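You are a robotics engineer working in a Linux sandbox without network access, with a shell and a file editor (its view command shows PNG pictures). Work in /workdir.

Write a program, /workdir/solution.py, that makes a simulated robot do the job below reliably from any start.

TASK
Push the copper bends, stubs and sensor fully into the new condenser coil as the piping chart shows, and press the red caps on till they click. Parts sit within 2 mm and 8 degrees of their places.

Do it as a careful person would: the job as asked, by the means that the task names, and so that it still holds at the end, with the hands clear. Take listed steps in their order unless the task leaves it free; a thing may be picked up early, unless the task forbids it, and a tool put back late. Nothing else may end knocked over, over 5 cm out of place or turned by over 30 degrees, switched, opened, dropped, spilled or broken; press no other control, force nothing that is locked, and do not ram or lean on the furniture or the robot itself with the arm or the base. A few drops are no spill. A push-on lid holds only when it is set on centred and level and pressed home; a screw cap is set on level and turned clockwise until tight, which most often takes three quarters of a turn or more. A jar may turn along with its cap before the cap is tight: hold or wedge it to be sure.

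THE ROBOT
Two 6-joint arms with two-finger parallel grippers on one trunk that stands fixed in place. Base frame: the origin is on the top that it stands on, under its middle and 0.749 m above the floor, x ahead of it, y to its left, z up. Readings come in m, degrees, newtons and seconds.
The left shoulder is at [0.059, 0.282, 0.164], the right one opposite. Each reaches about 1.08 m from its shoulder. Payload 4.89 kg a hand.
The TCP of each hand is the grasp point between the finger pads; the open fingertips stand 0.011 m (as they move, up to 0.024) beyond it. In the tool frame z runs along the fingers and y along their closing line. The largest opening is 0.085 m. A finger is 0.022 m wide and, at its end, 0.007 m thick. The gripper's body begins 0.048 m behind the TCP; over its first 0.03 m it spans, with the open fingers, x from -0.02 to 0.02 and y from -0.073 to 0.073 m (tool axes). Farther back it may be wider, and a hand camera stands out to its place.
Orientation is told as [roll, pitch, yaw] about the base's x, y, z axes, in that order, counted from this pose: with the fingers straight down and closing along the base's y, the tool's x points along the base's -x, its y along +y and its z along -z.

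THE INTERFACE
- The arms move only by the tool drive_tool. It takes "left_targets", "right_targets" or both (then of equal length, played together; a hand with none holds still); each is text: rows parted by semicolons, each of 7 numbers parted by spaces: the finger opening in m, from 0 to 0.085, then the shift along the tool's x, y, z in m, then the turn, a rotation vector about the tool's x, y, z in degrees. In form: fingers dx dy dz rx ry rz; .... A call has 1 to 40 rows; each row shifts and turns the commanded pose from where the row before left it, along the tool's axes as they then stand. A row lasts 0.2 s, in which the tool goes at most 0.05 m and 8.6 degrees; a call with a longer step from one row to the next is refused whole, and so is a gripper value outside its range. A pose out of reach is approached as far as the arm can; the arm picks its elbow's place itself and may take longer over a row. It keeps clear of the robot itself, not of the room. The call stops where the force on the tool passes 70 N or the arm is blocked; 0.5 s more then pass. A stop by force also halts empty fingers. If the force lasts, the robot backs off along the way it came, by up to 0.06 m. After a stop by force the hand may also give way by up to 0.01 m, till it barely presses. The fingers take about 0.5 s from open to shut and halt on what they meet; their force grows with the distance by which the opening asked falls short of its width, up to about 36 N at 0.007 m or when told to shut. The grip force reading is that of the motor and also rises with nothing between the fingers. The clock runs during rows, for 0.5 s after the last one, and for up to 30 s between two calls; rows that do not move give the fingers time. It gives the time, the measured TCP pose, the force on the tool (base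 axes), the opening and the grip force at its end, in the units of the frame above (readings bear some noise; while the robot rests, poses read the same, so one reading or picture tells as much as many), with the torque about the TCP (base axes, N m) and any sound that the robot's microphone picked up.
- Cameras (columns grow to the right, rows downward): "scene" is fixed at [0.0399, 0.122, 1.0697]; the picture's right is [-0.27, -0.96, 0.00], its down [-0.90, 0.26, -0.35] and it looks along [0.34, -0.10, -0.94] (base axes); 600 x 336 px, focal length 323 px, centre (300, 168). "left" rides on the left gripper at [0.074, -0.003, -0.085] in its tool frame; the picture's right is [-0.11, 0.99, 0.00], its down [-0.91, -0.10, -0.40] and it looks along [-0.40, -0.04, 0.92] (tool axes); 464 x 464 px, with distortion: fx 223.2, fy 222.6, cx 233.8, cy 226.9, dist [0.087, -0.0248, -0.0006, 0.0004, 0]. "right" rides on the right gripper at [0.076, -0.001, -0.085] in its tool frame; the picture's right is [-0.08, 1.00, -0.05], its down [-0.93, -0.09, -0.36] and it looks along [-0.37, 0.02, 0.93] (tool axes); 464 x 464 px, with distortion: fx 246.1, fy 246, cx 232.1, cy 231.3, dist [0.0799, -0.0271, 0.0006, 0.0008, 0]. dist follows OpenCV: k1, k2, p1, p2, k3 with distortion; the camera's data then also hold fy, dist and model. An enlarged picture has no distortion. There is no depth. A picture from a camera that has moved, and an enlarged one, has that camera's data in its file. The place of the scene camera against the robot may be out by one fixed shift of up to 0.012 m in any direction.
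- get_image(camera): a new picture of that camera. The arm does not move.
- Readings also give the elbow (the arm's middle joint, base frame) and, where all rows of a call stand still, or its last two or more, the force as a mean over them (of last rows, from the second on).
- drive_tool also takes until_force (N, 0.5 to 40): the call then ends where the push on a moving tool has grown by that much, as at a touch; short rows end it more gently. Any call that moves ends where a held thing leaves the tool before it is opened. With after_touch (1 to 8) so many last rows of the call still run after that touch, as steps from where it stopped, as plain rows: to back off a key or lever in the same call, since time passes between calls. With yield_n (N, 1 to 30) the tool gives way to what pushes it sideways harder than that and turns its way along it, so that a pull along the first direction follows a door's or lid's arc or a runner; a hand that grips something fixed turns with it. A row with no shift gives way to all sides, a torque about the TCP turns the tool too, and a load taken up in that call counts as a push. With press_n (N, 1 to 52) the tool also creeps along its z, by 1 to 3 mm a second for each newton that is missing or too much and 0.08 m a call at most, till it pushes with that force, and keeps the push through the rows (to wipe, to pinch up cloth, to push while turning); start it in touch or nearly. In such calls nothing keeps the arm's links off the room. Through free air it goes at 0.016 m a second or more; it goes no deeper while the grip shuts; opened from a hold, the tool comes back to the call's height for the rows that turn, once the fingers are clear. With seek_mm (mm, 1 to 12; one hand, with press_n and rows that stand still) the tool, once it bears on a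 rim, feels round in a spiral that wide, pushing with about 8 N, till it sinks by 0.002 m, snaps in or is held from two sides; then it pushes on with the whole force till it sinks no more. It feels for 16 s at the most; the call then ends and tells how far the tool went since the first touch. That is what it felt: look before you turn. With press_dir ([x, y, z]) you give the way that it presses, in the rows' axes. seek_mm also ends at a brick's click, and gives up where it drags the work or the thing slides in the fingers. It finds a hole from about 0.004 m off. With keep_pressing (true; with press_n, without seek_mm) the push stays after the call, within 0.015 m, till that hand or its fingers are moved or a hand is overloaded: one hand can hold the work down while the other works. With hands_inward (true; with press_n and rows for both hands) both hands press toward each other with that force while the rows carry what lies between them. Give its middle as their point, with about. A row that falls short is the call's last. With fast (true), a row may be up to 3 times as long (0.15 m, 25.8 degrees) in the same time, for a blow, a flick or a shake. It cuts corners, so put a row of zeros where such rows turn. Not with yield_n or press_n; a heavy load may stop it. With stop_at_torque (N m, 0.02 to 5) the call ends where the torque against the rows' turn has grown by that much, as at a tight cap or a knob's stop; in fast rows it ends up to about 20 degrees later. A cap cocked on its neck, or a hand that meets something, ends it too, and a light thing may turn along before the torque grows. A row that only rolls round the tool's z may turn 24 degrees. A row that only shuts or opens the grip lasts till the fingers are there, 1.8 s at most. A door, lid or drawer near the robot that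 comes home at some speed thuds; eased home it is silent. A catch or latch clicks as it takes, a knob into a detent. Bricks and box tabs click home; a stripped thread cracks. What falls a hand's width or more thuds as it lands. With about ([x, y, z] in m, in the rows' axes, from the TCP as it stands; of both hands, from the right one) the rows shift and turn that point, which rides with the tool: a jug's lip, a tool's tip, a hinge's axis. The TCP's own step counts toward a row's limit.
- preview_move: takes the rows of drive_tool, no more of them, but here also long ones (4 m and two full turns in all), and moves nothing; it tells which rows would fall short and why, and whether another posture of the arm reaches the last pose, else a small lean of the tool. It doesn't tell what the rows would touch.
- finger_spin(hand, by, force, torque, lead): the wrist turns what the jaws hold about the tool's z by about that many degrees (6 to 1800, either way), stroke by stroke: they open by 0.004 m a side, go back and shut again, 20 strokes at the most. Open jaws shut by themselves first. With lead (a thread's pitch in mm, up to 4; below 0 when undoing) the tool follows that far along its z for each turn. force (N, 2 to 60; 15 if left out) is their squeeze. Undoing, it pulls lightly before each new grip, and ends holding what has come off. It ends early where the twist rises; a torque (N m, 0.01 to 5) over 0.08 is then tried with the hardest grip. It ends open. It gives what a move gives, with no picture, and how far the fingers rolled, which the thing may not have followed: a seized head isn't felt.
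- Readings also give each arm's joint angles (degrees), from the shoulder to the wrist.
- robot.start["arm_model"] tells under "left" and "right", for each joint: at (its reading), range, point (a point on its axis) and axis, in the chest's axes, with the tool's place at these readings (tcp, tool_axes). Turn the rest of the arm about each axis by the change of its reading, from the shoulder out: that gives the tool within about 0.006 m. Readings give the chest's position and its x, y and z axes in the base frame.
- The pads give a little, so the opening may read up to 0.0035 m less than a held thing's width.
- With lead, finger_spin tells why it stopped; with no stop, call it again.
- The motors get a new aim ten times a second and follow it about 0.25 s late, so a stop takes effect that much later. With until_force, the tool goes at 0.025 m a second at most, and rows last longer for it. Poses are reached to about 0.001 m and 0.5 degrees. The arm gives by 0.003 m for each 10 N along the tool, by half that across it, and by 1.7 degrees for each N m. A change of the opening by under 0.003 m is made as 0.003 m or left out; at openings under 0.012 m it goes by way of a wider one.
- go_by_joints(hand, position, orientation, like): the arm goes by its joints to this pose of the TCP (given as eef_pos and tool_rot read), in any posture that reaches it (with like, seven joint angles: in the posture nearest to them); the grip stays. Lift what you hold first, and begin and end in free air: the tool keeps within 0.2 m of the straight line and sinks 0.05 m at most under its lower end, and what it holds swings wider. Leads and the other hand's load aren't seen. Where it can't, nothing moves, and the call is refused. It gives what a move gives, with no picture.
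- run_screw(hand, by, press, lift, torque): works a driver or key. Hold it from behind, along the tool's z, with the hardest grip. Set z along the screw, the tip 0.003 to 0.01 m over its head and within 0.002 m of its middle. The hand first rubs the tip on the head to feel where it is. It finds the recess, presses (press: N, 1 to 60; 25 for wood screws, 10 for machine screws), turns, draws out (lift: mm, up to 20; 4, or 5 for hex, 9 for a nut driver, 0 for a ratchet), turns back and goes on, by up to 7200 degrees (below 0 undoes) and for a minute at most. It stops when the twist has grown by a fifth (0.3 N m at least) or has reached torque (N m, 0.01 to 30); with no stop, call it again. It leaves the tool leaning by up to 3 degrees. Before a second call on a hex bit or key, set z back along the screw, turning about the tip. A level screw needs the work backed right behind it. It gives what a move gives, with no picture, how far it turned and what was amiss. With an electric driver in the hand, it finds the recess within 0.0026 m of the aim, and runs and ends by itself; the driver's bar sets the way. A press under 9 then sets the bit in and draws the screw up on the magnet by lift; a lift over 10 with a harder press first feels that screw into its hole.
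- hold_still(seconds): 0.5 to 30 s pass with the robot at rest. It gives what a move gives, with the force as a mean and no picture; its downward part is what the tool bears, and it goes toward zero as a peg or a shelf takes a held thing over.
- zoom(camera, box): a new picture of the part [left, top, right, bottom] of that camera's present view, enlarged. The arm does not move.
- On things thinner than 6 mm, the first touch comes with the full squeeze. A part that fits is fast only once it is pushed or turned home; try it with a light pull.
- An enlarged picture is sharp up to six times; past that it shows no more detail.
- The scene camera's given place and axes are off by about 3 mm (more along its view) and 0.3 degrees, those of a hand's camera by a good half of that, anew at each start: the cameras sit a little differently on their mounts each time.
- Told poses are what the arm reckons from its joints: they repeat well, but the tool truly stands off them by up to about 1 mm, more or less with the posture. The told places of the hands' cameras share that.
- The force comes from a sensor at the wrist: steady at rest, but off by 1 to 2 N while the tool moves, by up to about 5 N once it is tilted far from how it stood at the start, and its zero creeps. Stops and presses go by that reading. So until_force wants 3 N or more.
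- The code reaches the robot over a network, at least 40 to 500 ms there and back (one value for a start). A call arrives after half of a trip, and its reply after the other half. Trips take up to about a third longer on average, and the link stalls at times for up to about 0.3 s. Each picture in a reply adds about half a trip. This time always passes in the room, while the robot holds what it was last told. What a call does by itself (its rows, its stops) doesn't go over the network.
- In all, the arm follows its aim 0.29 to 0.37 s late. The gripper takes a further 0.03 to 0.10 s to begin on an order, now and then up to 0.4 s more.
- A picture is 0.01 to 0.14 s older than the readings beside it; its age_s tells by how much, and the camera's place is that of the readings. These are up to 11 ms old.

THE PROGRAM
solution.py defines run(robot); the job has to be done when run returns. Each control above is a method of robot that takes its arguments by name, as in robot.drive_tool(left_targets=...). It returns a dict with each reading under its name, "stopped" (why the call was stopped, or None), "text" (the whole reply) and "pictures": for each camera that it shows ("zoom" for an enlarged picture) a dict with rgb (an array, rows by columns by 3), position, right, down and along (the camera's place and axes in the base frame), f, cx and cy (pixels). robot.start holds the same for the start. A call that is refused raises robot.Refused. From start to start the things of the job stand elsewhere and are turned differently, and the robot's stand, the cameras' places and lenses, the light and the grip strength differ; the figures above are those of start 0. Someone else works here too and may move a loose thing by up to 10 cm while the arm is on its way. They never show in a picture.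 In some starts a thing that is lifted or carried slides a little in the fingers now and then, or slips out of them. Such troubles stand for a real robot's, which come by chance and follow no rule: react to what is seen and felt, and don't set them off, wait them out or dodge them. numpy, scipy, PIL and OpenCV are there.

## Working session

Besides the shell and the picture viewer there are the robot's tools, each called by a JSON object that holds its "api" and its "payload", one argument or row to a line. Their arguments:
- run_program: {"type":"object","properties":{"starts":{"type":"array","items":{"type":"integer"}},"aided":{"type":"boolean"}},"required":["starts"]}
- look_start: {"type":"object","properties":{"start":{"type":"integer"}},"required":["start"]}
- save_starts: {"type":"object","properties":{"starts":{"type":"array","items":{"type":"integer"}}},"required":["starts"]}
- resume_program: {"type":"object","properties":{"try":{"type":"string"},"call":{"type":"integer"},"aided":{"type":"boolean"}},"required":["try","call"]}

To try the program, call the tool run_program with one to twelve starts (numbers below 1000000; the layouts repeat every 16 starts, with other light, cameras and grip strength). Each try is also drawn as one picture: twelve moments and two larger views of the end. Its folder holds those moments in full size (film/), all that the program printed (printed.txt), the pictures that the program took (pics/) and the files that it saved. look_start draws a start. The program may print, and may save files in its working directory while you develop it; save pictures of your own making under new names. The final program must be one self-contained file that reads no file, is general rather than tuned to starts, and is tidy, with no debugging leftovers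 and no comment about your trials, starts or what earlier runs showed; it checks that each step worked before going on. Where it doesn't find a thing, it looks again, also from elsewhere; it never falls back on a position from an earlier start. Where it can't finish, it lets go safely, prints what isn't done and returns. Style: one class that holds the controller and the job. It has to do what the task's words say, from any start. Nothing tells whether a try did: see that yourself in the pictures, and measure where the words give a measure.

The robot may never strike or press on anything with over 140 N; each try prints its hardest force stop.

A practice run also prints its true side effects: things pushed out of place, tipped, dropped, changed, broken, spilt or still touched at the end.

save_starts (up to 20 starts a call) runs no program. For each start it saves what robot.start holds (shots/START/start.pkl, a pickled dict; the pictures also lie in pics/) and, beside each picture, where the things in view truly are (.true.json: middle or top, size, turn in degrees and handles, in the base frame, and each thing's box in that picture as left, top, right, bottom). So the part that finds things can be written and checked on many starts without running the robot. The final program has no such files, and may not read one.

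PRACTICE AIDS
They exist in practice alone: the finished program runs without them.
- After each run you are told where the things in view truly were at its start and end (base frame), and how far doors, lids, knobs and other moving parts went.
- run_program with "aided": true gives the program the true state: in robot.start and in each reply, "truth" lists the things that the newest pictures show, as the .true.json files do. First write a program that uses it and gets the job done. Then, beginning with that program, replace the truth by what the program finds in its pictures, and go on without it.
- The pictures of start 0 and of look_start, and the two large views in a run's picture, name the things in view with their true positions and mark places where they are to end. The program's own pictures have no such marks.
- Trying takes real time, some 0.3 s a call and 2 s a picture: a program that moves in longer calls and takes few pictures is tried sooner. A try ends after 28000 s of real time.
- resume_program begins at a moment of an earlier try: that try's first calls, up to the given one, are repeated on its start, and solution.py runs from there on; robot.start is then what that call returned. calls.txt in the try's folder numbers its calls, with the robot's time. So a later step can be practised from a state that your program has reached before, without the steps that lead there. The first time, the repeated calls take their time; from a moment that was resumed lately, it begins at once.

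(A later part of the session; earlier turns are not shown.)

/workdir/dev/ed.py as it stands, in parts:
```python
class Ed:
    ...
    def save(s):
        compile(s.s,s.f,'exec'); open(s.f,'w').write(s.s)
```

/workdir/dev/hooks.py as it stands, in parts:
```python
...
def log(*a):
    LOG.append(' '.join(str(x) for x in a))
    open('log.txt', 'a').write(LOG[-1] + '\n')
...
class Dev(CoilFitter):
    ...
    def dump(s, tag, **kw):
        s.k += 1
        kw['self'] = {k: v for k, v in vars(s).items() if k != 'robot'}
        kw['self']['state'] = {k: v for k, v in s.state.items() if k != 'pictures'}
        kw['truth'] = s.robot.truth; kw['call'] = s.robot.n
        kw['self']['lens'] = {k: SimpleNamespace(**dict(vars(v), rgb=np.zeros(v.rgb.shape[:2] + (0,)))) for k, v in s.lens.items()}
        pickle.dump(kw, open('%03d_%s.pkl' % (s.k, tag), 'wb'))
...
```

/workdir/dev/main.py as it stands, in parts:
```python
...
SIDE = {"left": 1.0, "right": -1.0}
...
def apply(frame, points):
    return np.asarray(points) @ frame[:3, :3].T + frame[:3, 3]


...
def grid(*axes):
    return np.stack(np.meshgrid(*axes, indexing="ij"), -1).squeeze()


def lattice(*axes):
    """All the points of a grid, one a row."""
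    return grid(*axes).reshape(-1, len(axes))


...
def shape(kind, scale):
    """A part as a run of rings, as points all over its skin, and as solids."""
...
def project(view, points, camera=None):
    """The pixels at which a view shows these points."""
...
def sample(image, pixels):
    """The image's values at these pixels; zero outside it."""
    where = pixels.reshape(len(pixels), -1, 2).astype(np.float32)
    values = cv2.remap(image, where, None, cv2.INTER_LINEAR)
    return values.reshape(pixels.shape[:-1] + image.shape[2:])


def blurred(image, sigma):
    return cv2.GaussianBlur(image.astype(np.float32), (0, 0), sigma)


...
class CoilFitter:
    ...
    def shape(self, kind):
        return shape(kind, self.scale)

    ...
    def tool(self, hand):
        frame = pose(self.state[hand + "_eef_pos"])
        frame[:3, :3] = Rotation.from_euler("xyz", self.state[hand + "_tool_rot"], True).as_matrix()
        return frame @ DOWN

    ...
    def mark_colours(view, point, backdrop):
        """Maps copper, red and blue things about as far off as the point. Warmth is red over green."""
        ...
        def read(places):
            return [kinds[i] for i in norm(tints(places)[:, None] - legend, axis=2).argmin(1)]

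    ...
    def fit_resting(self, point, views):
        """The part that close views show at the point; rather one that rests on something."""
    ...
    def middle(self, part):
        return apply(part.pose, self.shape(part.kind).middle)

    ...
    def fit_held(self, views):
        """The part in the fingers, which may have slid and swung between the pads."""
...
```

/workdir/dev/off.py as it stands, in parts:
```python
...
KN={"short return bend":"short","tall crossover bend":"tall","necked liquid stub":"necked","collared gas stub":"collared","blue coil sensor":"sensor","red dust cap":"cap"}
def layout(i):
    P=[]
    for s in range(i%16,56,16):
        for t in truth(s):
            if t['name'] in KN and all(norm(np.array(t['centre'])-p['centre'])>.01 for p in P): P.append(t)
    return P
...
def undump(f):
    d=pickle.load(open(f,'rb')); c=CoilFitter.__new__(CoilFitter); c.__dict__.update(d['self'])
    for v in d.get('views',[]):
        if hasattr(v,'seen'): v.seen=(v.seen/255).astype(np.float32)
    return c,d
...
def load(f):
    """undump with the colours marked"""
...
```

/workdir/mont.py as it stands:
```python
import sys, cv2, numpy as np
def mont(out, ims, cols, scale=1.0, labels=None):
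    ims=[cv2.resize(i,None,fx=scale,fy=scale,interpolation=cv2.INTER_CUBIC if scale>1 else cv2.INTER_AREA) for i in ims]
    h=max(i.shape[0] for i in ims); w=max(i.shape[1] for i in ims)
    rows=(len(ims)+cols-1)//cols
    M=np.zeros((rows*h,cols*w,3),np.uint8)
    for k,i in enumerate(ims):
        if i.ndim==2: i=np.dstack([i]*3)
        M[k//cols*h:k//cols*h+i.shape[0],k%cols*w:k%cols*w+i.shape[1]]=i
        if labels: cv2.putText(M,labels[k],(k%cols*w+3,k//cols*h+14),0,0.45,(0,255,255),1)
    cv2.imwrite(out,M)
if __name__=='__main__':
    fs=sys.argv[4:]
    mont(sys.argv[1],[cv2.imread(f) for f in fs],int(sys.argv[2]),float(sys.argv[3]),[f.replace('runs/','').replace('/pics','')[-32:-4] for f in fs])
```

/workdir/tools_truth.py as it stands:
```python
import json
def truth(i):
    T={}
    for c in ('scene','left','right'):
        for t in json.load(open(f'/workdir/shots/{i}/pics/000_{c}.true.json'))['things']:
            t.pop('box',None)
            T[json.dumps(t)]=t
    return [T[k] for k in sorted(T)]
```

View /workdir/pics/a.png

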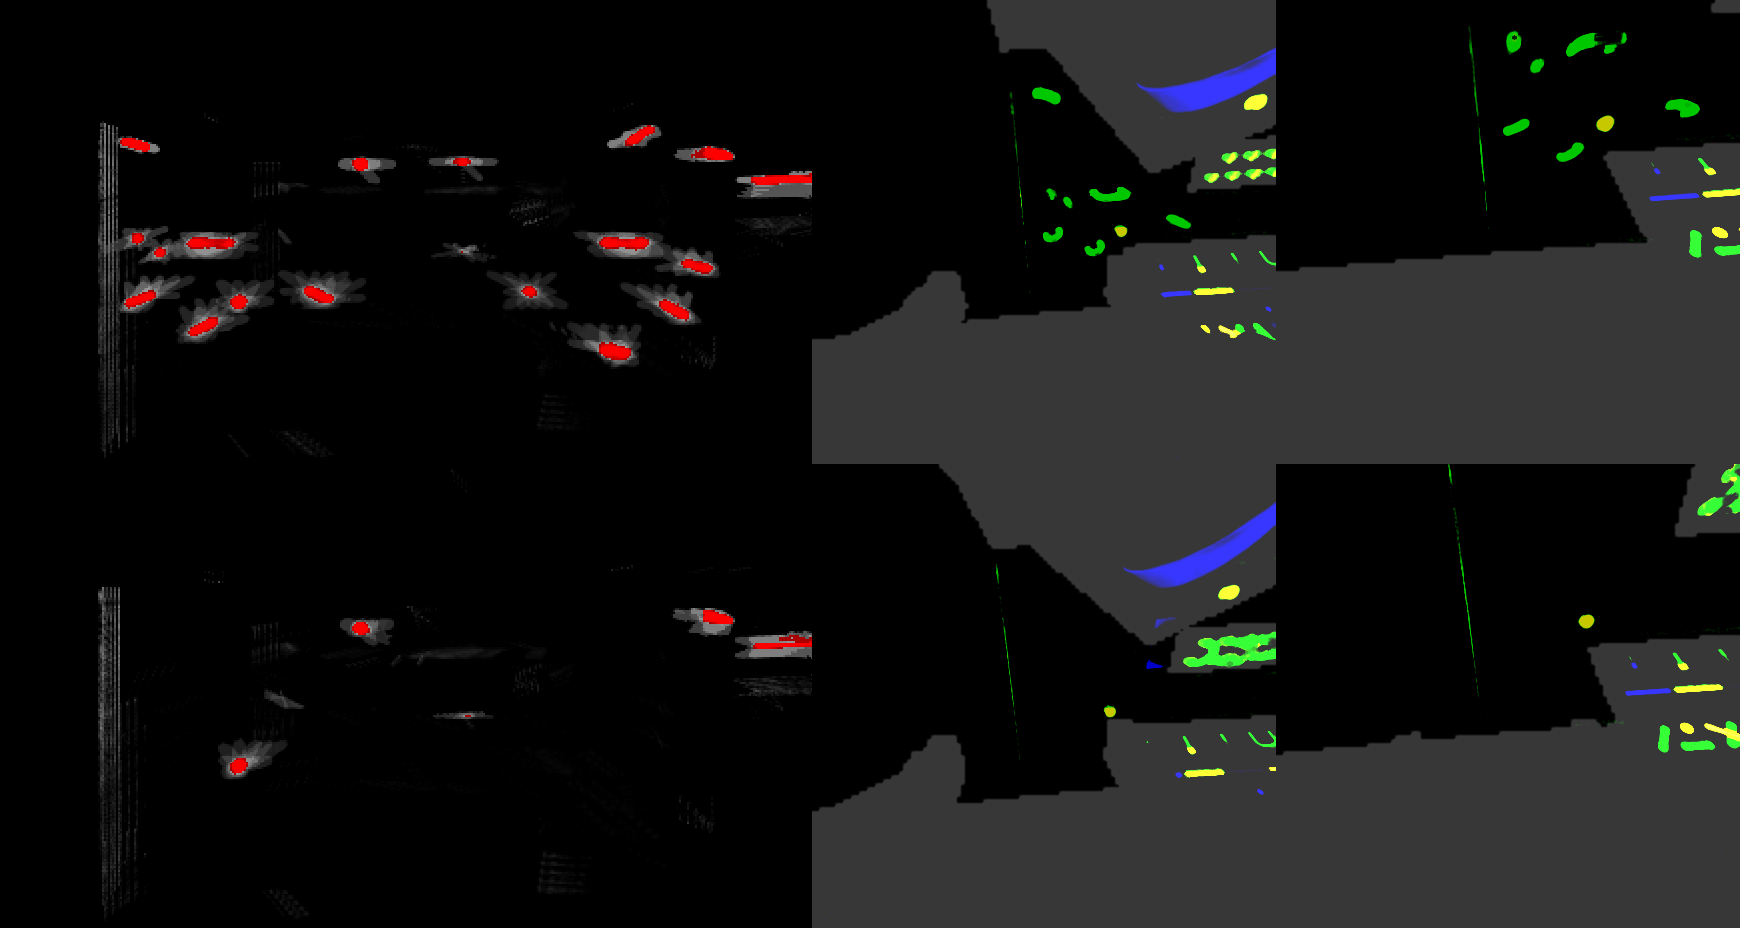

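```bash
cd /workdir/dev; cat > spot.py <<'EOF'
from off import *
run,s,k=sys.argv[1].split(':'); P=np.array([float(v) for v in sys.argv[2].split(',')])/1000
f=sorted(glob.glob(f'../runs/{int(run):03d}_start{s}/*_survey.pkl'))[int(k)]; c,d=load(f); views=d['views']
p=apply(c.work,P); cols=[]
for v in views:
    px=project(v,p[None])[0]
    g=(grid(np.arange(-80,80),np.arange(-80,80))[...,::-1]/3.5+px)
    a=sample(v.rgb,g)[...,::-1]
    b=sample((np.dstack([v.blue,v.warm,v.red*v.warm])*200+(1-v.seen[...,None])*55).astype(np.uint8),g)
    w=SimpleNamespace(**vars(v)); c.mark_colours(w,p,.3)
    e=sample((np.dstack([w.blue,w.warm,w.red*w.warm])*200+(1-v.seen[...,None])*55).astype(np.uint8),g)
    cols.append(np.vstack([a,b,e])); print(px.round(), sample(v.rgb,px[None])[0])
cv2.imwrite('/workdir/pics/a.png',np.hstack(cols))
EOF
python3 spot.py 18:48:0 58,75,30
```

```text
[241. 226.] [66 58 80]
[228. 107.] [ 80  78 111]
[108. 117.] [36 32 44]
[142. 234.] [30 20 28]
[ 45. 243.] [25 16 17]
[-13. 125.] [0 0 0]
[303. 201.] [40 49 94]
[326.  58.] [34 44 79]
[462.  47.] [41 48 88]
[405. 191.] [38 46 86]
[504. 183.] [0 0 0]
[583.  43.] [0 0 0]
```

View /workdir/pics/a.png

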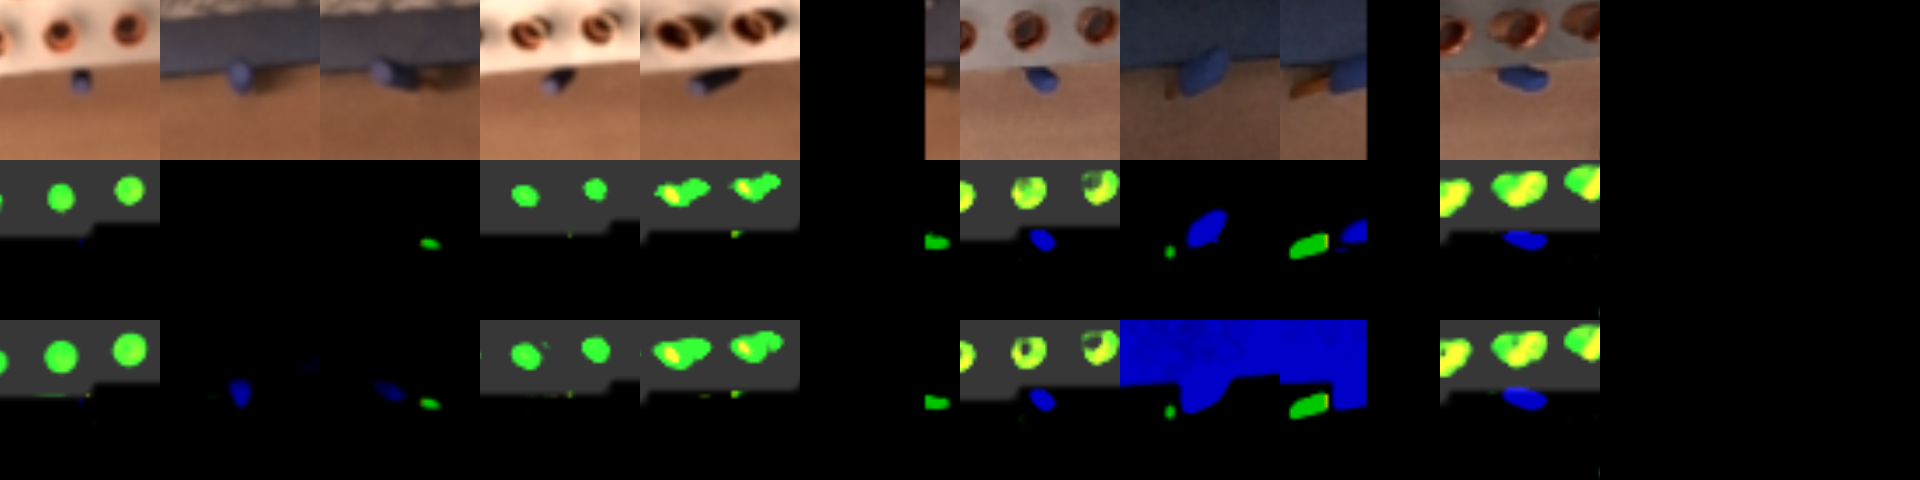

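```bash
cd /workdir/dev; cat > blue.py <<'EOF'
from off import *
def br(cols):
    l=np.log(np.asarray(cols,float)+8); return l[...,2]-l[...,0]
def at(views,pts,seen=False):
    o=[]
    for v in views:
        px=project(v,pts); ok=((px>3)&(px<np.array(v.rgb.shape[1::-1])-3)).all(1)
        if seen: ok&=sample(v.seen,px)>.5
        if ok.any(): o.append(sample(blurred(v.rgb,.7),px)[ok])
    return np.vstack(o) if o else np.zeros((0,3))
def med(c): return float(np.median(br(c))) if len(c) else np.nan
rows=[]
for dd in sorted(glob.glob('../runs/01[5678]_*')):
    s=int(dd.split('start')[1])
    fs=sorted(glob.glob(dd+'/*_survey.pkl'))
    if not fs: continue
    c,d=undump(fs[0]); L=[t for t in layout(s) if KN[t['name']]=='sensor']
    Z=[undump(g) for g in sorted(glob.glob(dd+'/*_coil.pkl'))]; Z=dict(zip(('right','left'),[q['views'] for _,q in Z if q['rim'] is not None]))
    wood=apply(c.work,lattice((-0.1,-.08,.08,.1,.12),np.linspace(-.2,.2,41),0))
    plate=apply(c.work,lattice((-.028,.028),np.linspace(-.18,.18,41),.081*c.scale))
    foot=apply(c.work,lattice((-.045,.045),np.linspace(-.11,.11,41),.008))
    rack=apply(c.work,np.vstack([lattice(np.linspace(-.07,.1,20),np.linspace(.26,.35,10)*sg,.016) for sg in (1,-1)]))
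    for h in SIDE:
        V=[v for v in d['views'] if abs(c.lens[h].focal[0]-v.focal[0])<.01]
        sen=[]
        if L:
            for v in V:
                cc=at([v],np.array(L[0]['centre'])+lattice(np.arange(-.015,.016,.002),np.arange(-.015,.016,.002),(0,.01)),True)
                if len(cc)>200: sen.append(np.percentile(br(cc),95))
        w=at(V,wood,True); w=w[w[:,0]>1.1*w[:,2]+15]; wz=at(Z[h],wood); wz=wz[wz[:,0]>1.1*wz[:,2]+15]
        r=[med(w),med(at(V,plate)),med(at(V,foot,True)),med(at(V,rack,True)),np.median(sen) if sen else np.nan,min(sen) if sen else np.nan,med(wz),med(at(Z[h],plate))]
        rows.append(r); print(dd[-12:],h[0],' '.join(f'{x:6.2f}' for x in r))
R=np.array(rows); np.save('blue.npy',R)
print('wood plate foot rack sensor sensormin woodz platez'); print(np.nanmean(R,0)); print(np.nanstd(R,0)); 
for k in (0,1): print(k,np.nanmean(R-R[:,k:k+1],0),np.nanstd(R-R[:,k:k+1],0))
EOF
python3 blue.py
```

```text
/015_start14 l  -0.41   0.04   0.44  -0.69   0.66   0.47  -0.44   0.08
/015_start14 r  -0.47  -0.00   0.53  -0.49   1.01   1.01  -0.44   0.07
/015_start16 l  -0.42  -0.03   0.34  -0.84   0.44   0.31  -0.52  -0.05
/015_start16 r  -0.40   0.01   0.58  -0.68   0.83   0.77  -0.48  -0.01
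/015_start20 l  -0.37  -0.00   0.37  -0.78   0.55   0.46  -0.36   0.03
/015_start20 r  -0.45  -0.03   0.56  -0.76   0.85   0.64  -0.30   0.08
/015_start21 l  -0.49  -0.04   0.36  -0.77    nan    nan  -0.51  -0.03
/015_start21 r  -0.47  -0.02   0.54  -0.64    nan    nan  -0.45   0.02
/015_start26 l  -0.55  -0.04   0.31  -0.63   0.43   0.43  -0.50  -0.02
/015_start26 r  -0.62  -0.16   0.39  -0.54   0.74   0.74  -0.53  -0.05
/015_start27 l  -0.47  -0.02   0.33  -0.44   0.37   0.28  -0.42   0.08
/015_start27 r  -0.55  -0.01   0.52  -0.42   0.70   0.53  -0.44   0.06
/016_start19 l  -0.52  -0.04   0.37  -0.89   0.64   0.46  -0.54  -0.08
/016_start19 r  -0.59  -0.11   0.48  -0.82   0.81   0.80  -0.47  -0.02
/016_start21 l  -0.49  -0.04   0.36  -0.77    nan    nan  -0.51  -0.03
/016_start21 r  -0.47  -0.02   0.54  -0.63    nan    nan  -0.45   0.02
/016_start24 l  -0.35   0.02   0.40  -0.70   0.59   0.58  -0.39   0.01
/016_start24 r  -0.48  -0.06   0.53  -0.69   0.93   0.93  -0.43  -0.01
/016_start25 l  -0.72   0.04   0.43  -0.51   0.52   0.34  -0.74   0.04
/016_start25 r  -0.85  -0.06   0.54  -0.51   0.85   0.66  -0.81  -0.02
/016_start28 l  -0.41   0.08   0.48  -0.66   0.49   0.26  -0.47   0.05
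/016_start28 r  -0.49   0.01   0.56  -0.58   0.96   0.95  -0.45   0.08
/016_start29 l  -0.34   0.01   0.46  -0.63   0.73   0.55  -0.29   0.07
/016_start29 r  -0.34  -0.06   0.49  -0.53   0.82   0.53  -0.37  -0.01
/017_start30 l  -0.70  -0.00   0.35  -1.06   0.56   0.31  -0.60  -0.02
/017_start30 r  -0.76  -0.08   0.47  -0.84   0.93   0.93  -0.57  -0.00
/017_start32 l  -0.39   0.01   0.48  -0.63   0.61   0.42  -0.43   0.02
/017_start32 r  -0.50  -0.09   0.54  -0.65   0.78   0.72  -0.42   0.02
/017_start33 l  -0.42   0.01   0.32  -0.51   0.36   0.31  -0.42   0.01
/017_start33 r  -0.39   0.02   0.54  -0.37   0.82   0.73  -0.41   0.03
/017_start34 l  -0.63  -0.06   0.34  -0.71    nan    nan  -0.62  -0.04
/017_start34 r  -0.60  -0.11   0.43  -0.57    nan    nan  -0.57   0.00
/017_start35 l  -0.35   0.04   0.45  -0.51   0.62   0.52  -0.46   0.06
/017_start35 r  -0.38   0.05   0.60  -0.48   0.76   0.71  -0.46   0.05
/017_start36 l  -0.69  -0.02   0.37  -0.54   0.48   0.43  -0.63   0.03
/017_start36 r  -0.64  -0.04   0.51  -0.43   0.68   0.38  -0.61   0.03
/017_start37 l  -0.41  -0.02   0.43  -0.53    nan    nan  -0.45  -0.02
/017_start37 r  -0.43  -0.09   0.46  -0.47    nan    nan  -0.44  -0.03
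/017_start38 l  -0.61  -0.00   0.30  -0.62   0.42   0.38  -0.62  -0.08
/017_start38 r  -0.59  -0.00   0.55  -0.43   0.78   0.71  -0.63  -0.08
/017_start39 l  -0.50   0.04   0.34  -0.66   0.30   0.17  -0.63   0.02
/017_start39 r  -0.69  -0.01   0.61  -0.68   0.84   0.73  -0.57   0.09
/017_start42 l  -0.43  -0.01   0.31  -0.80   0.46   0.45  -0.42  -0.04
/017_start42 r  -0.50  -0.11   0.43  -0.71   0.80   0.80  -0.45  -0.07
/017_start43 l  -0.50   0.02   0.45  -0.74   0.58   0.43  -0.60  -0.06
/017_start43 r  -0.49   0.04   0.61  -0.63   0.92   0.57  -0.53   0.02
/017_start45 l  -0.50   0.03   0.45  -0.50   0.61   0.58  -0.58  -0.00
/017_start45 r  -0.57  -0.05   0.46  -0.44   0.59   0.42  -0.63  -0.04
/018_start40 l  -0.58  -0.08   0.21  -0.51   0.37   0.34  -0.67  -0.13
/018_start40 r  -0.61  -0.08   0.48  -0.42   0.88   0.88  -0.60  -0.07
/018_start41 l  -0.49  -0.05   0.38  -1.08   0.46   0.31  -0.40  -0.05
/018_start41 r  -0.40  -0.08   0.47  -0.76   0.70   0.59  -0.35   0.00
/018_start44 l  -0.52  -0.00   0.41  -0.57   0.49   0.36  -0.50   0.00
/018_start44 r  -0.66  -0.06   0.56  -0.60   0.87   0.84  -0.45   0.05
/018_start46 l  -0.38   0.07   0.47  -0.38   0.50   0.33  -0.48   0.08
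/018_start46 r  -0.48   0.00   0.52  -0.36   0.83   0.83  -0.45   0.11
/018_start47 l  -0.39   0.02   0.43  -0.48   0.50   0.36  -0.51  -0.00
/018_start47 r  -0.49  -0.05   0.58  -0.51   0.68   0.63  -0.51  -0.01
/018_start48 l  -0.74  -0.35  -0.02  -0.93  -0.04  -0.17  -0.74  -0.35
/018_start48 r  -0.53  -0.17   0.39  -0.63   0.70   0.61  -0.42  -0.05
/018_start51 l  -0.52  -0.07   0.35  -0.64   0.55   0.48  -0.41   0.05
/018_start51 r  -0.49  -0.01   0.63  -0.56   0.96   0.93  -0.35   0.11
/018_start52 l  -0.60  -0.09   0.33  -0.94   0.45   0.38  -0.49   0.05
/018_start52 r  -0.51  -0.07   0.46  -0.62   0.56   0.36  -0.54   0.00
/018_start53 l  -0.54   0.00   0.40  -0.48    nan    nan  -0.61   0.03
/018_start53 r  -0.57   0.03   0.52  -0.36    nan    nan  -0.66  -0.00
/018_start58 l  -0.37   0.10   0.52  -0.36   0.69   0.69  -0.42   0.00
/018_start58 r  -0.38   0.03   0.54  -0.29   0.80   0.80  -0.47  -0.04
/018_start59 l  -0.50  -0.06   0.35  -0.76   0.41   0.37  -0.49  -0.04
/018_start59 r  -0.47  -0.07   0.44  -0.59   0.57   0.39  -0.47  -0.02
/018_start62 l  -0.47   0.01   0.40  -0.81   0.60   0.47  -0.43   0.04
/018_start62 r  -0.54  -0.07   0.55  -0.72   0.96   0.96  -0.43   0.03
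wood plate foot rack sensor sensormin woodz platez
[-0.5092 -0.0282  0.4456 -0.618   0.6498  0.5504 -0.4984  0.0005]
[0.109  0.0647 0.1051 0.1653 0.2001 0.2295 0.1019 0.0645]
0 [ 0.      0.481   0.9548 -0.1088  1.1586  1.0592  0.0108  0.5097] [0.     0.0981 0.1365 0.1823 0.2267 0.2533 0.076  0.1087]
1 [-0.481   0.      0.4738 -0.5897  0.6766  0.5772 -0.4702  0.0287] [0.0981 0.     0.0962 0.1549 0.2012 0.234  0.1111 0.0561]
```

```bash
cd /workdir/dev; cat > blue2.py <<'EOF'
from off import *
exec(open('blue.py').read().split('rows=[]')[0])
for dd in ['../runs/018_start48','../runs/018_start40','../runs/015_start26','../runs/018_start58']:
    c,d=undump(sorted(glob.glob(dd+'/*_survey.pkl'))[0])
    Z=[undump(g) for g in sorted(glob.glob(dd+'/*_coil.pkl'))]; Z=dict(zip(('right','left'),[q['views'] for _,q in Z if q['rim'] is not None]))
    plate=apply(c.work,lattice((-.028,.028),np.linspace(-.18,.18,41),.081*c.scale))
    for h in SIDE:
        V=[v for v in d['views'] if abs(c.lens[h].focal[0]-v.focal[0])<.01]
        for n,W in (('whole',V),('zoom',Z[h])):
            print(dd[-7:],h,n,' '.join(str(np.median(at([v],plate),0).astype(int)) for v in W if len(at([v],plate))>10))
import pickle
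for s in range(0,56):
    try: st=pickle.load(open(f'/workdir/shots/{s}/start.pkl','rb'))
    except Exception: continue
    print(s,*[ (lambda m:f'{k[0]} {np.log(m[0]/m[1]):5.2f} {np.log(m[2]/m[1]):5.2f} {m[1]:3.0f} |')(st['pictures'][k]['rgb'].reshape(-1,3).mean(0)) for k in ('scene','left','right')])
EOF
python3 blue2.py
```

```text
start48 left whole [254 227 196] [189 151 127] [194 157 134] [254 232 200] [246 202 173]
start48 left zoom [190 159 131] [124 102  81] [235 198 162] [186 154 128] [248 215 179] [179 142 116]
start48 right whole [164 147 141] [108  97  89] [112  99  91] [115 101  95] [104  92  86]
start48 right zoom [174 180 167] [197 201 189] [146 143 131] [123 124 113] [165 170 157] [127 131 120]
start40 left whole [254 246 236] [222 218 196] [254 254 251]
start40 left zoom [188 182 163] [112 108  94] [254 250 225] [197 190 173] [254 253 237] [195 191 171]
start40 right whole [155 159 141] [100 101  87] [92 92 81] [128 133 119]
start40 right zoom [167 169 155] [210 211 198] [169 164 150] [121 119 109] [171 171 158] [128 126 115]
start26 left whole [253 249 244] [186 179 172] [216 209 201] [254 254 254] [254 254 253]
start26 left zoom [158 179 155] [101 115  97] [198 222 194] [153 172 151] [164 175 160] [162 182 159]
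start26 right whole [190 176 162] [158 146 133]
start26 right zoom [154 173 147] [216 240 209] [146 162 138] [130 143 120] [171 191 165] [138 152 129]
start58 left whole [208 220 230] [162 175 185] [177 191 202] [223 230 242]
start58 left zoom [137 144 138] [107 113 106] [217 227 219] [159 169 163] [205 215 206] [172 182 175]
start58 right whole [144 160 150] [82 90 82] [ 91 100  91] [116 127 118]
start58 right zoom [139 144 133] [202 208 195] [137 142 131] [125 129 118] [172 180 166] [132 137 125]
0 s -0.02 -0.01 120 | l  0.10 -0.23 122 | r  0.01 -0.15 116 |
1 s  0.01 -0.18 115 | l  0.03 -0.18 119 | r  0.07 -0.14 109 |
2 s  0.10 -0.11  86 | l -0.02 -0.17 108 | r  0.02 -0.16  92 |
3 s  0.00 -0.17 118 | l  0.21 -0.28  94 | r  0.07 -0.32 107 |
4 s  0.17 -0.17  86 | l  0.03 -0.30 122 | r  0.09 -0.33  84 |
5 s -0.06 -0.23 102 | l  0.13 -0.19  91 | r  0.06 -0.23  89 |
6 s  0.04 -0.19  85 | l  0.21 -0.14  92 | r  0.10 -0.12  98 |
7 s  0.06 -0.17 129 | l  0.09 -0.11 113 | r  0.11 -0.15 105 |
8 s  0.08 -0.22 110 | l  0.14 -0.30 104 | r  0.10 -0.09 117 |
9 s  0.14 -0.15 104 | l  0.09 -0.32  95 | r  0.02 -0.13  91 |
10 s  0.03 -0.17  98 | l  0.10 -0.17  93 | r -0.01 -0.27 108 |
11 s  0.18 -0.28  82 | l  0.05 -0.34 101 | r  0.06 -0.12 109 |
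12 s  0.00 -0.15 171 | l  0.02 -0.24 109 | r  0.07 -0.13  96 |
13 s -0.03 -0.12 123 | l  0.05 -0.26 100 | r  0.04 -0.14 102 |
14 s -0.02 -0.14 138 | l  0.03 -0.17 121 | r  0.07 -0.10 142 |
15 s  0.04 -0.28 131 | l  0.16 -0.16 101 | r  0.06 -0.20 120 |
16 s -0.03 -0.22 113 | l  0.14 -0.14  85 | r -0.07 -0.20 122 |
17 s -0.02 -0.07 127 | l  0.11 -0.13  90 | r  0.00 -0.13 109 |
18 s -0.02 -0.11 110 | l  0.18 -0.27 112 | r  0.17 -0.13 101 |
19 s  0.15 -0.13 111 | l  0.15 -0.21 109 | r  0.14 -0.16 118 |
20 s -0.06 -0.11 120 | l  0.03 -0.19  93 | r  0.05 -0.14 102 |
21 s  0.07 -0.16 107 | l  0.07 -0.25 103 | r  0.05 -0.20 102 |
22 s -0.02 -0.10 148 | l  0.04 -0.18 121 | r  0.01 -0.18 117 |
23 s -0.02 -0.24 122 | l  0.12 -0.34  93 | r  0.11 -0.19 103 |
24 s  0.15 -0.09 100 | l  0.10 -0.13 103 | r  0.12 -0.11 102 |
25 s  0.06 -0.21 114 | l  0.11 -0.19 105 | r  0.12 -0.20 132 |
26 s  0.02 -0.20 132 | l  0.18 -0.14 112 | r  0.21 -0.14 113 |
27 s -0.00 -0.12 102 | l  0.10 -0.22  98 | r  0.02 -0.17 109 |
28 s  0.03 -0.09 111 | l  0.08 -0.14  89 | r  0.13 -0.09  98 |
29 s  0.08 -0.06 134 | l  0.06 -0.17 108 | r  0.09 -0.05 114 |
30 s  0.11 -0.11 132 | l  0.13 -0.23 123 | r  0.13 -0.19 148 |
31 s  0.04 -0.23 144 | l -0.08 -0.12 109 | r  0.01 -0.21 122 |
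32 s  0.04 -0.10 138 | l  0.13 -0.13 100 | r  0.15 -0.09 118 |
33 s -0.02 -0.11 128 | l  0.03 -0.19 118 | r  0.10 -0.02 100 |
34 s  0.14 -0.17 103 | l  0.13 -0.33  83 | r  0.14 -0.19 103 |
35 s  0.20 -0.06  88 | l  0.11 -0.07  84 | r  0.10 -0.06 105 |
36 s  0.11 -0.14  86 | l  0.14 -0.22  78 | r  0.07 -0.17  84 |
37 s  0.24 -0.19  76 | l  0.09 -0.16  96 | r -0.00 -0.20 102 |
38 s  0.08 -0.25  87 | l  0.10 -0.22 118 | r  0.04 -0.16  82 |
39 s -0.04 -0.15 130 | l  0.05 -0.26  85 | r  0.08 -0.20  92 |
40 s  0.10 -0.21  93 | l  0.15 -0.28  91 | r  0.07 -0.21 102 |
41 s  0.07 -0.11 109 | l  0.15 -0.27  84 | r  0.16 -0.08  89 |
42 s -0.00 -0.32 103 | l -0.00 -0.23 121 | r  0.09 -0.23 109 |
43 s  0.09 -0.12 112 | l  0.08 -0.24  94 | r  0.02 -0.24  92 |
44 s -0.07 -0.13 130 | l  0.06 -0.17 117 | r  0.07 -0.20 132 |
45 s  0.32 -0.24 106 | l  0.14 -0.14  96 | r  0.07 -0.10 117 |
46 s -0.03 -0.03 131 | l  0.05 -0.14  94 | r  0.06 -0.10 101 |
47 s -0.06 -0.23 118 | l  0.09 -0.11  89 | r -0.01 -0.19  95 |
48 s  0.03 -0.11 131 | l  0.33 -0.32  89 | r  0.18 -0.13 104 |
49 s -0.02 -0.09 137 | l  0.01 -0.18 109 | r  0.03 -0.08 120 |
50 s -0.01 -0.19 113 | l  0.01 -0.23  98 | r  0.05 -0.32  99 |
51 s  0.01 -0.09  96 | l  0.20 -0.15  83 | r  0.08 -0.11  92 |
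52 s  0.03 -0.11 129 | l  0.16 -0.26 101 | r  0.14 -0.09 118 |
53 s  0.07 -0.18 112 | l  0.11 -0.21  83 | r  0.04 -0.12 103 |
54 s  0.04 -0.21 148 | l  0.04 -0.19 134 | r  0.03 -0.28 133 |
55 s  0.14 -0.11 100 | l  0.11 -0.12  73 | r  0.08 -0.12 112 |
```

```bash
cd /workdir/dev; cat t3.py; cat ed.py; cat hooks.py; cat build.sh; nproc; ls ../runs/018_start48/pics | head -30
```

```text
"""regression: coil spotting and close fits"""
from off import *
from multiprocessing import Pool
def true(d,c,kind,p):
    L=[t for t in d['truth'] if t['name'] in KN]
    t=min(L,key=lambda t:norm(t['centre']-p),default=None)
    return t if t and norm(t['centre']-p)<.025 else None
def one(f):
    c,d=load(f); r=c.fit_resting(d['point'],d['views'])
    p=c.middle(r); t=true(d,c,r.kind,p)
    return f[8:-8],r.kind,round(float(r.quality),2),mm(p),round(float(np.degrees(np.arccos(np.clip(r.pose[2,2],-1,1))))),t
if __name__=='__main__':
    fs=sorted(sum((glob.glob(f'../runs/{a}/*_fit.pkl') for a in sys.argv[1:]),[])); Q={}; done=set()
    for f,k,q,p,tilt,t in Pool(2).imap(one,fs):
        key=(f[:-4],k,tuple(np.round(p[:2]/20)))
        if t is None: Q.setdefault('none '+k,[]).append(q)
        else: Q.setdefault(k,[]).append(q)
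        if key in done: continue
        if t is None:
            if q>.55: print(f,k,q,p,tilt,'NO TRUTH'); done.add(key)
        elif KN[t['name']]!=k or norm(p-mm(t['centre']))>2.3 or abs(min(tilt,180-tilt)-min(t['tilt'],180-t['tilt']))>4 or q<.7: print(f,k,q,p-mm(t['centre']),tilt,t['tilt'],KN[t['name']]); done.add(key)
    for k in sorted(Q): print(k,len(Q[k]),np.percentile(Q[k],[0,10,50,90,100]))
class Ed:
    def __init__(s,f='/workdir/dev/main.py'): s.f=f; s.s=open(f).read()
    def rep(s,a,b,n=1):
        assert s.s.count(a)==n,(s.s.count(a),a); s.s=s.s.replace(a,b)
    def span(s,a,b,new):
        assert s.s.count(a)==1,(s.s.count(a),a); i=s.s.index(a); j=s.s.index(b,i+len(a)); s.s=s.s[:i]+new+s.s[j:]
    def fn(s,name,new):
        """replace the def (with its decorators) of this name"""
        import ast
        n=[n for n in ast.walk(ast.parse(s.s)) if isinstance(n,ast.FunctionDef) and n.name==name and (n.col_offset==4)==(new.startswith('    ') or new=='') and n.col_offset<=4]
        assert len(n)==1,(name,len(n)); n=n[0]; L=s.s.split('\n')
        a=min([n.lineno]+[d.lineno for d in n.decorator_list])-1
        L[a:n.end_lineno+(new=='')]=new.rstrip('\n').split('\n') if new else []; s.s='\n'.join(L)
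    def save(s):
        compile(s.s,s.f,'exec'); open(s.f,'w').write(s.s)


# ---- development hooks (not part of the final program)
import pickle, time, traceback, copy
np.set_printoptions(precision=4, suppress=True, linewidth=220)
TN = {"short": "short return", "tall": "tall cross", "necked": "necked", "collared": "collared", "sensor": "coil sensor", "cap": "dust cap"}
LOG = []
MAXSET, MAXT = 14, 2000
INJECT = {}; FORCEDRAG = {}
def log(*a):
    LOG.append(' '.join(str(x) for x in a))
    open('log.txt', 'a').write(LOG[-1] + '\n')
def mm(v): return np.round(np.asarray(v) * 1000, 1)
class Rec:
    def __init__(s, r): s.r = r; s.start = r.start; s.Refused = r.Refused; s.truth = r.start.get('truth') or []; s.n = 0; s.pics = 0
    def __getattr__(s, name):
        def f(**kw):
            rep = getattr(s.r, name)(**kw); s.n += 1
            if name in ('zoom', 'get_image'): s.truth = rep.get('truth') or []; s.pics += 1
            if rep.get('stopped') and 'as much as was asked' not in rep['stopped']: log('   STOP call', s.n, rep['stopped'][:200])
            if name == 'drive_tool':
                ex = [l for l in rep['text'].split('\n') if not l.startswith(('left_', 'right_', 'right joints', 'left joints', 'chest', 't:', 'stopped', 'stops so far', 'hardest press'))]
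                if ex: log('   NOTE call', s.n, 't', rep['t'], str(ex)[:300])
            return rep
        return f
def slim(views): return [SimpleNamespace(**{k: ((v * 255).astype(np.uint8) if k == 'seen' else v) for k, v in vars(w).items() if k not in ('warm', 'red', 'blue', 'ground', 'warmth', 'light')}) for w in views]
class Dev(CoilFitter):
    k = 0
    def dump(s, tag, **kw):
        s.k += 1
        kw['self'] = {k: v for k, v in vars(s).items() if k != 'robot'}
        kw['self']['state'] = {k: v for k, v in s.state.items() if k != 'pictures'}
        kw['truth'] = s.robot.truth; kw['call'] = s.robot.n
        kw['self']['lens'] = {k: SimpleNamespace(**dict(vars(v), rgb=np.zeros(v.rgb.shape[:2] + (0,)))) for k, v in s.lens.items()}
        pickle.dump(kw, open('%03d_%s.pkl' % (s.k, tag), 'wb'))
    def true(s, kind, p):
        c = [t for t in s.robot.truth if TN[kind] in t['name']]
        if not c: return None
        t = min(c, key=lambda t: norm(np.array(t['centre']) - p))
        return t if norm(np.array(t['centre']) - p) < 0.03 else None
    def cmp(s, kind, T):
        p = apply(T, s.shape(kind).middle); t = s.true(kind, p)
        tilt = np.degrees(np.arccos(np.clip(T[2, 2], -1, 1))); yaw = np.degrees(np.arctan2(T[1, 0], T[0, 0]))
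        o = f'{kind} at {mm(p)} tilt {tilt:.1f}'
        if t: o += f' ERR {mm(p - t["centre"])} truetilt {t["tilt"]}' + (f' dyaw {(yaw - t["yaw"] + 90) % 180 - 90:.1f}' if kind in SPAN else '')
        return o
    def fit_coil(s, views, coil, rim_height=None):
        s.dump('coil', views=views, coil=coil, rim=rim_height)
        r = super().fit_coil(views, coil, rim_height); log('coil', r[0], mm(r[1][:3, 3]), turn_of(r[1]), rim_height); return r
    def locate_chart(s, view):
        s.dump('chart', views=[view]); r = super().locate_chart(view); log('chart', (inv(s.work) @ r[0])[:3, 3], s.decode_chart(r[1]) is not None); return r
    def find_parts(s, views):
        s.dump('survey', views=slim(views)); t = time.process_time()
        r = super().find_parts(views)
        log('survey', s.k, 'call', s.robot.n, 'cpu %.1f' % (time.process_time() - t))
        for p in r: log('    S %.2f' % p.quality, s.cmp(p.kind, p.pose))
        return r
    def fit_held(s, views):
        r = super().fit_held(views); s.dump('held', views=slim(views), result=r); d = r.pose @ inv(s.held.pose)
        log('  held', s.k, 'q %.2f' % r.quality, 'foot moved', mm((r.pose - s.held.pose)[:3, 3]), np.round(turn_of(d), 1), s.cmp(r.kind, s.tool(s.worker) @ r.pose)); return r
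    def fit_resting(s, point, views):
        r = super().fit_resting(point, views); s.dump('fit', views=slim(views), point=point, result=r)
        log('  fit', s.k, len(views), 'q %.2f' % r.quality, s.cmp(r.kind, r.pose)); return r
    def handle(s, part, kinds):
        log('HANDLE', part.kind, mm(s.middle(part)), 'call', s.robot.n, 't', s.state['t'], 'cpu %.0f' % time.process_time())
        return super().handle(part, kinds)
    def pick(s, part, grip):
        log('  pick', grip.hand, 'w', mm(grip.width), 'cost %.1f' % grip.cost, 'tooltilt %.0f' % np.degrees(np.arccos(min(1, -grip.tool[2, 2]))), 'room', mm(s.room(grip, s.obstacles(but=part))), 'q', np.round(joints_for(grip.hand, grip.tool)), 'call', s.robot.n)
        super().pick(part, grip); log('  picked', mm(s.state[grip.hand + '_opening']), 't', s.state['t'])
    def measure_held(s, hand):
        k = s.held.kind; r = np.random.default_rng(int(s.state['t'] * 100))
        if INJECT.get(k) and not s.held.measured and r.random() < INJECT[k].pop():
            try: way = s.route(hand, s.easiest(hand, [(0, s.work @ downward((0.12, SIDE[hand] * .04, .24), y)) for y in (35, -35, 145, -145)], 0, .02)) or []
            except RuntimeError: way = []
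            way = way[:int(r.random() ** 2 * len(way))]
            while way and abs(apply(inv(s.work), way[-1][:3, 3])[0]) < .06 and abs(apply(inv(s.work), way[-1][:3, 3])[1]) < .22: way.pop()
            if way: s.go(hand, *way)
            w = s.held.width; s.held = None; s.set_gap(hand, w + .01); s.drive(hand, np.zeros((3, 6))); s.nset -= 1
            raise s.missing('INJECTED drop of ' + k + ' at %s' % mm(apply(inv(s.work), s.tool(hand)[:3, 3])))
        return super().measure_held(hand)
    def plan_drag(s, part):
        r = super().plan_drag(part); log('  DRAG', r[0], 'tooltilt %.0f' % np.degrees(np.arccos(min(1, -r[1][2, 2]))), mm(r[2]), 'call', s.robot.n); return r
    def plan_grip(s, part):
        if part.pose[2, 2] < .5 and FORCEDRAG.get(part.kind): FORCEDRAG[part.kind] -= 1; return None
        return super().plan_grip(part)
    def feel_down(s, hand, goal, force):
        r = super().feel_down(hand, goal, force); log('  feel', mm(s.tool(hand)[:3, 3] - (s.tgt if s.tgt is not None else goal)[:3, 3]), s.state[hand + '_wrist_force']); return r
    tgt = None
    def insert(s, placing):
        log('  insert', placing.slot.label, 'tooltilt %.0f' % np.degrees(np.arccos(min(1, -placing.tool[2, 2]))), 'room', mm(s.room(placing, s.obstacles())), 'call', s.robot.n); s.tgt = placing.tool
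        try: r = super().insert(placing)
        finally: s.tgt = None
        if not r: log('  INSERT FAILED')
        return r
    def set_down(s, rest):
        log('  SETDOWN', mm(rest.pose[:3, 3]), 'upright' if rest.pose[2, 2] > .9 else 'lying', 'call', s.robot.n); return super().set_down(rest)
    top = None
    def press(s, hand, force):
        a = s.tool(hand)[:3, 3]; c = s.clicks; r = super().press(hand, force)
        if s.top is not None: log('  press', s.pk, hand, 'from', mm(a - s.top), 'to', mm(s.tool(hand)[:3, 3] - s.top), s.state[hand + '_wrist_force'], 'click' if s.clicks > c else '')
        return r
    def press_home(s, hand, slot):
        s.top = apply(s.seat(hand, slot), (0, 0, HEIGHT[slot.kind] * s.scale + fingertip(0))); s.pk = slot.kind
        try: return super().press_home(hand, slot)
        finally: s.top = None
    nset = 0
    def attempt(s, step, *a):
        if s.nset > MAXSET or s.state['t'] > MAXT: raise KeyError('abort')
        try: step(*a); return True
        except (RuntimeError, ValueError, cv2.error) as e:
            s.nset += 1
            log('SETBACK', e, 'call', s.robot.n, 't', s.state['t'], [f.name for f in traceback.extract_tb(e.__traceback__)][1:]); s.dump('setback'); return False
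    def final(s):
        if not s.robot.truth or not s.slots: return
        seen = {}
        for h, y in (('left', 0.1), ('right', -0.1)):
            s.set_gap(h, WIDE); s.travel(h, s.work @ downward((0.0, y, 0.25)))
            for dy in (-0.05, 0.05):
                s.look(h, apply(s.work, (0, y + dy, 0.1)), 0.08)
                for i, sl in enumerate(s.slots):
                    t = s.true(sl.kind, apply(s.work @ sl.pose, s.shape(sl.kind).middle))
                    if t: seen[i] = t
        for i, sl in enumerate(s.slots):
            t = seen.get(i)
            log('FINAL', sl.kind, sl.label, *((mm(t['centre'] - apply(s.work @ sl.pose, s.shape(sl.kind).middle)), t['tilt'], t['foot_top_z']) if t else ['MISSING']))
def run(robot):
    t = time.time(); d = Dev(Rec(robot))
    try:
        d.run(); log('END', sum(s.home for s in d.slots), 'calls', d.robot.n, 'pics', d.robot.pics, 't', d.state['t'], 'real %.0f cpu %.0f' % (time.time() - t, time.process_time()))
        d.final()
    except Exception:
        log(traceback.format_exc()); print('CRASH'); d.dump('crash')
#!/bin/bash
# build.sh [python statement appended]
cd /workdir; cat dev/main.py dev/hooks.py > solution.py; echo "$1" >> solution.py; python3 -m py_compile solution.py
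2
000_left.json
000_left.png
000_right.json
000_right.png
000_scene.json
000_scene.png
004_right.json
004_right.png
008_right.json
008_right.png
011_zoom.json
011_zoom.png
013_zoom.json
013_zoom.png
016_zoom.json
016_zoom.png
017_right.json
017_right.png
019_zoom.json
019_zoom.png
022_zoom.json
022_zoom.png
024_zoom.json
024_zoom.png
037_zoom.json
037_zoom.png
040_zoom.json
040_zoom.png
042_zoom.json
042_zoom.png
```

```bash
cd /workdir/dev; cat > reg.py <<'EOF'
"""reg.py tag runs..: store results of all fits for comparing"""
from off import *
from multiprocessing import Pool
def one(f):
    c,d=load(f)
    if '_held' in f:
        r=c.fit_held(d['views']); p=apply(c.tool(c.worker),c.middle(r))
    else:
        r=c.fit_resting(d['point'],d['views']); p=c.middle(r)
    L=[t for t in d['truth'] if t['name'] in KN]; t=min(L,key=lambda t:norm(t['centre']-p),default=None)
    t=t if t and norm(t['centre']-p)<.025 else None
    return f[8:-4],(r.kind,float(r.quality),p,r.pose,t)
if __name__=='__main__':
    fs=sorted(sum((glob.glob(f'../runs/{a}/*_fit.pkl')+glob.glob(f'../runs/{a}/*_held.pkl') for a in sys.argv[2:]),[]))
    pickle.dump(dict(Pool(2).imap(one,fs)),open(f'reg_{sys.argv[1]}.pk','wb'))
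EOF
time python3 reg.py old '018_*'
```

```text
real	4m5.031s
user	8m0.880s
sys	0m3.230s
```

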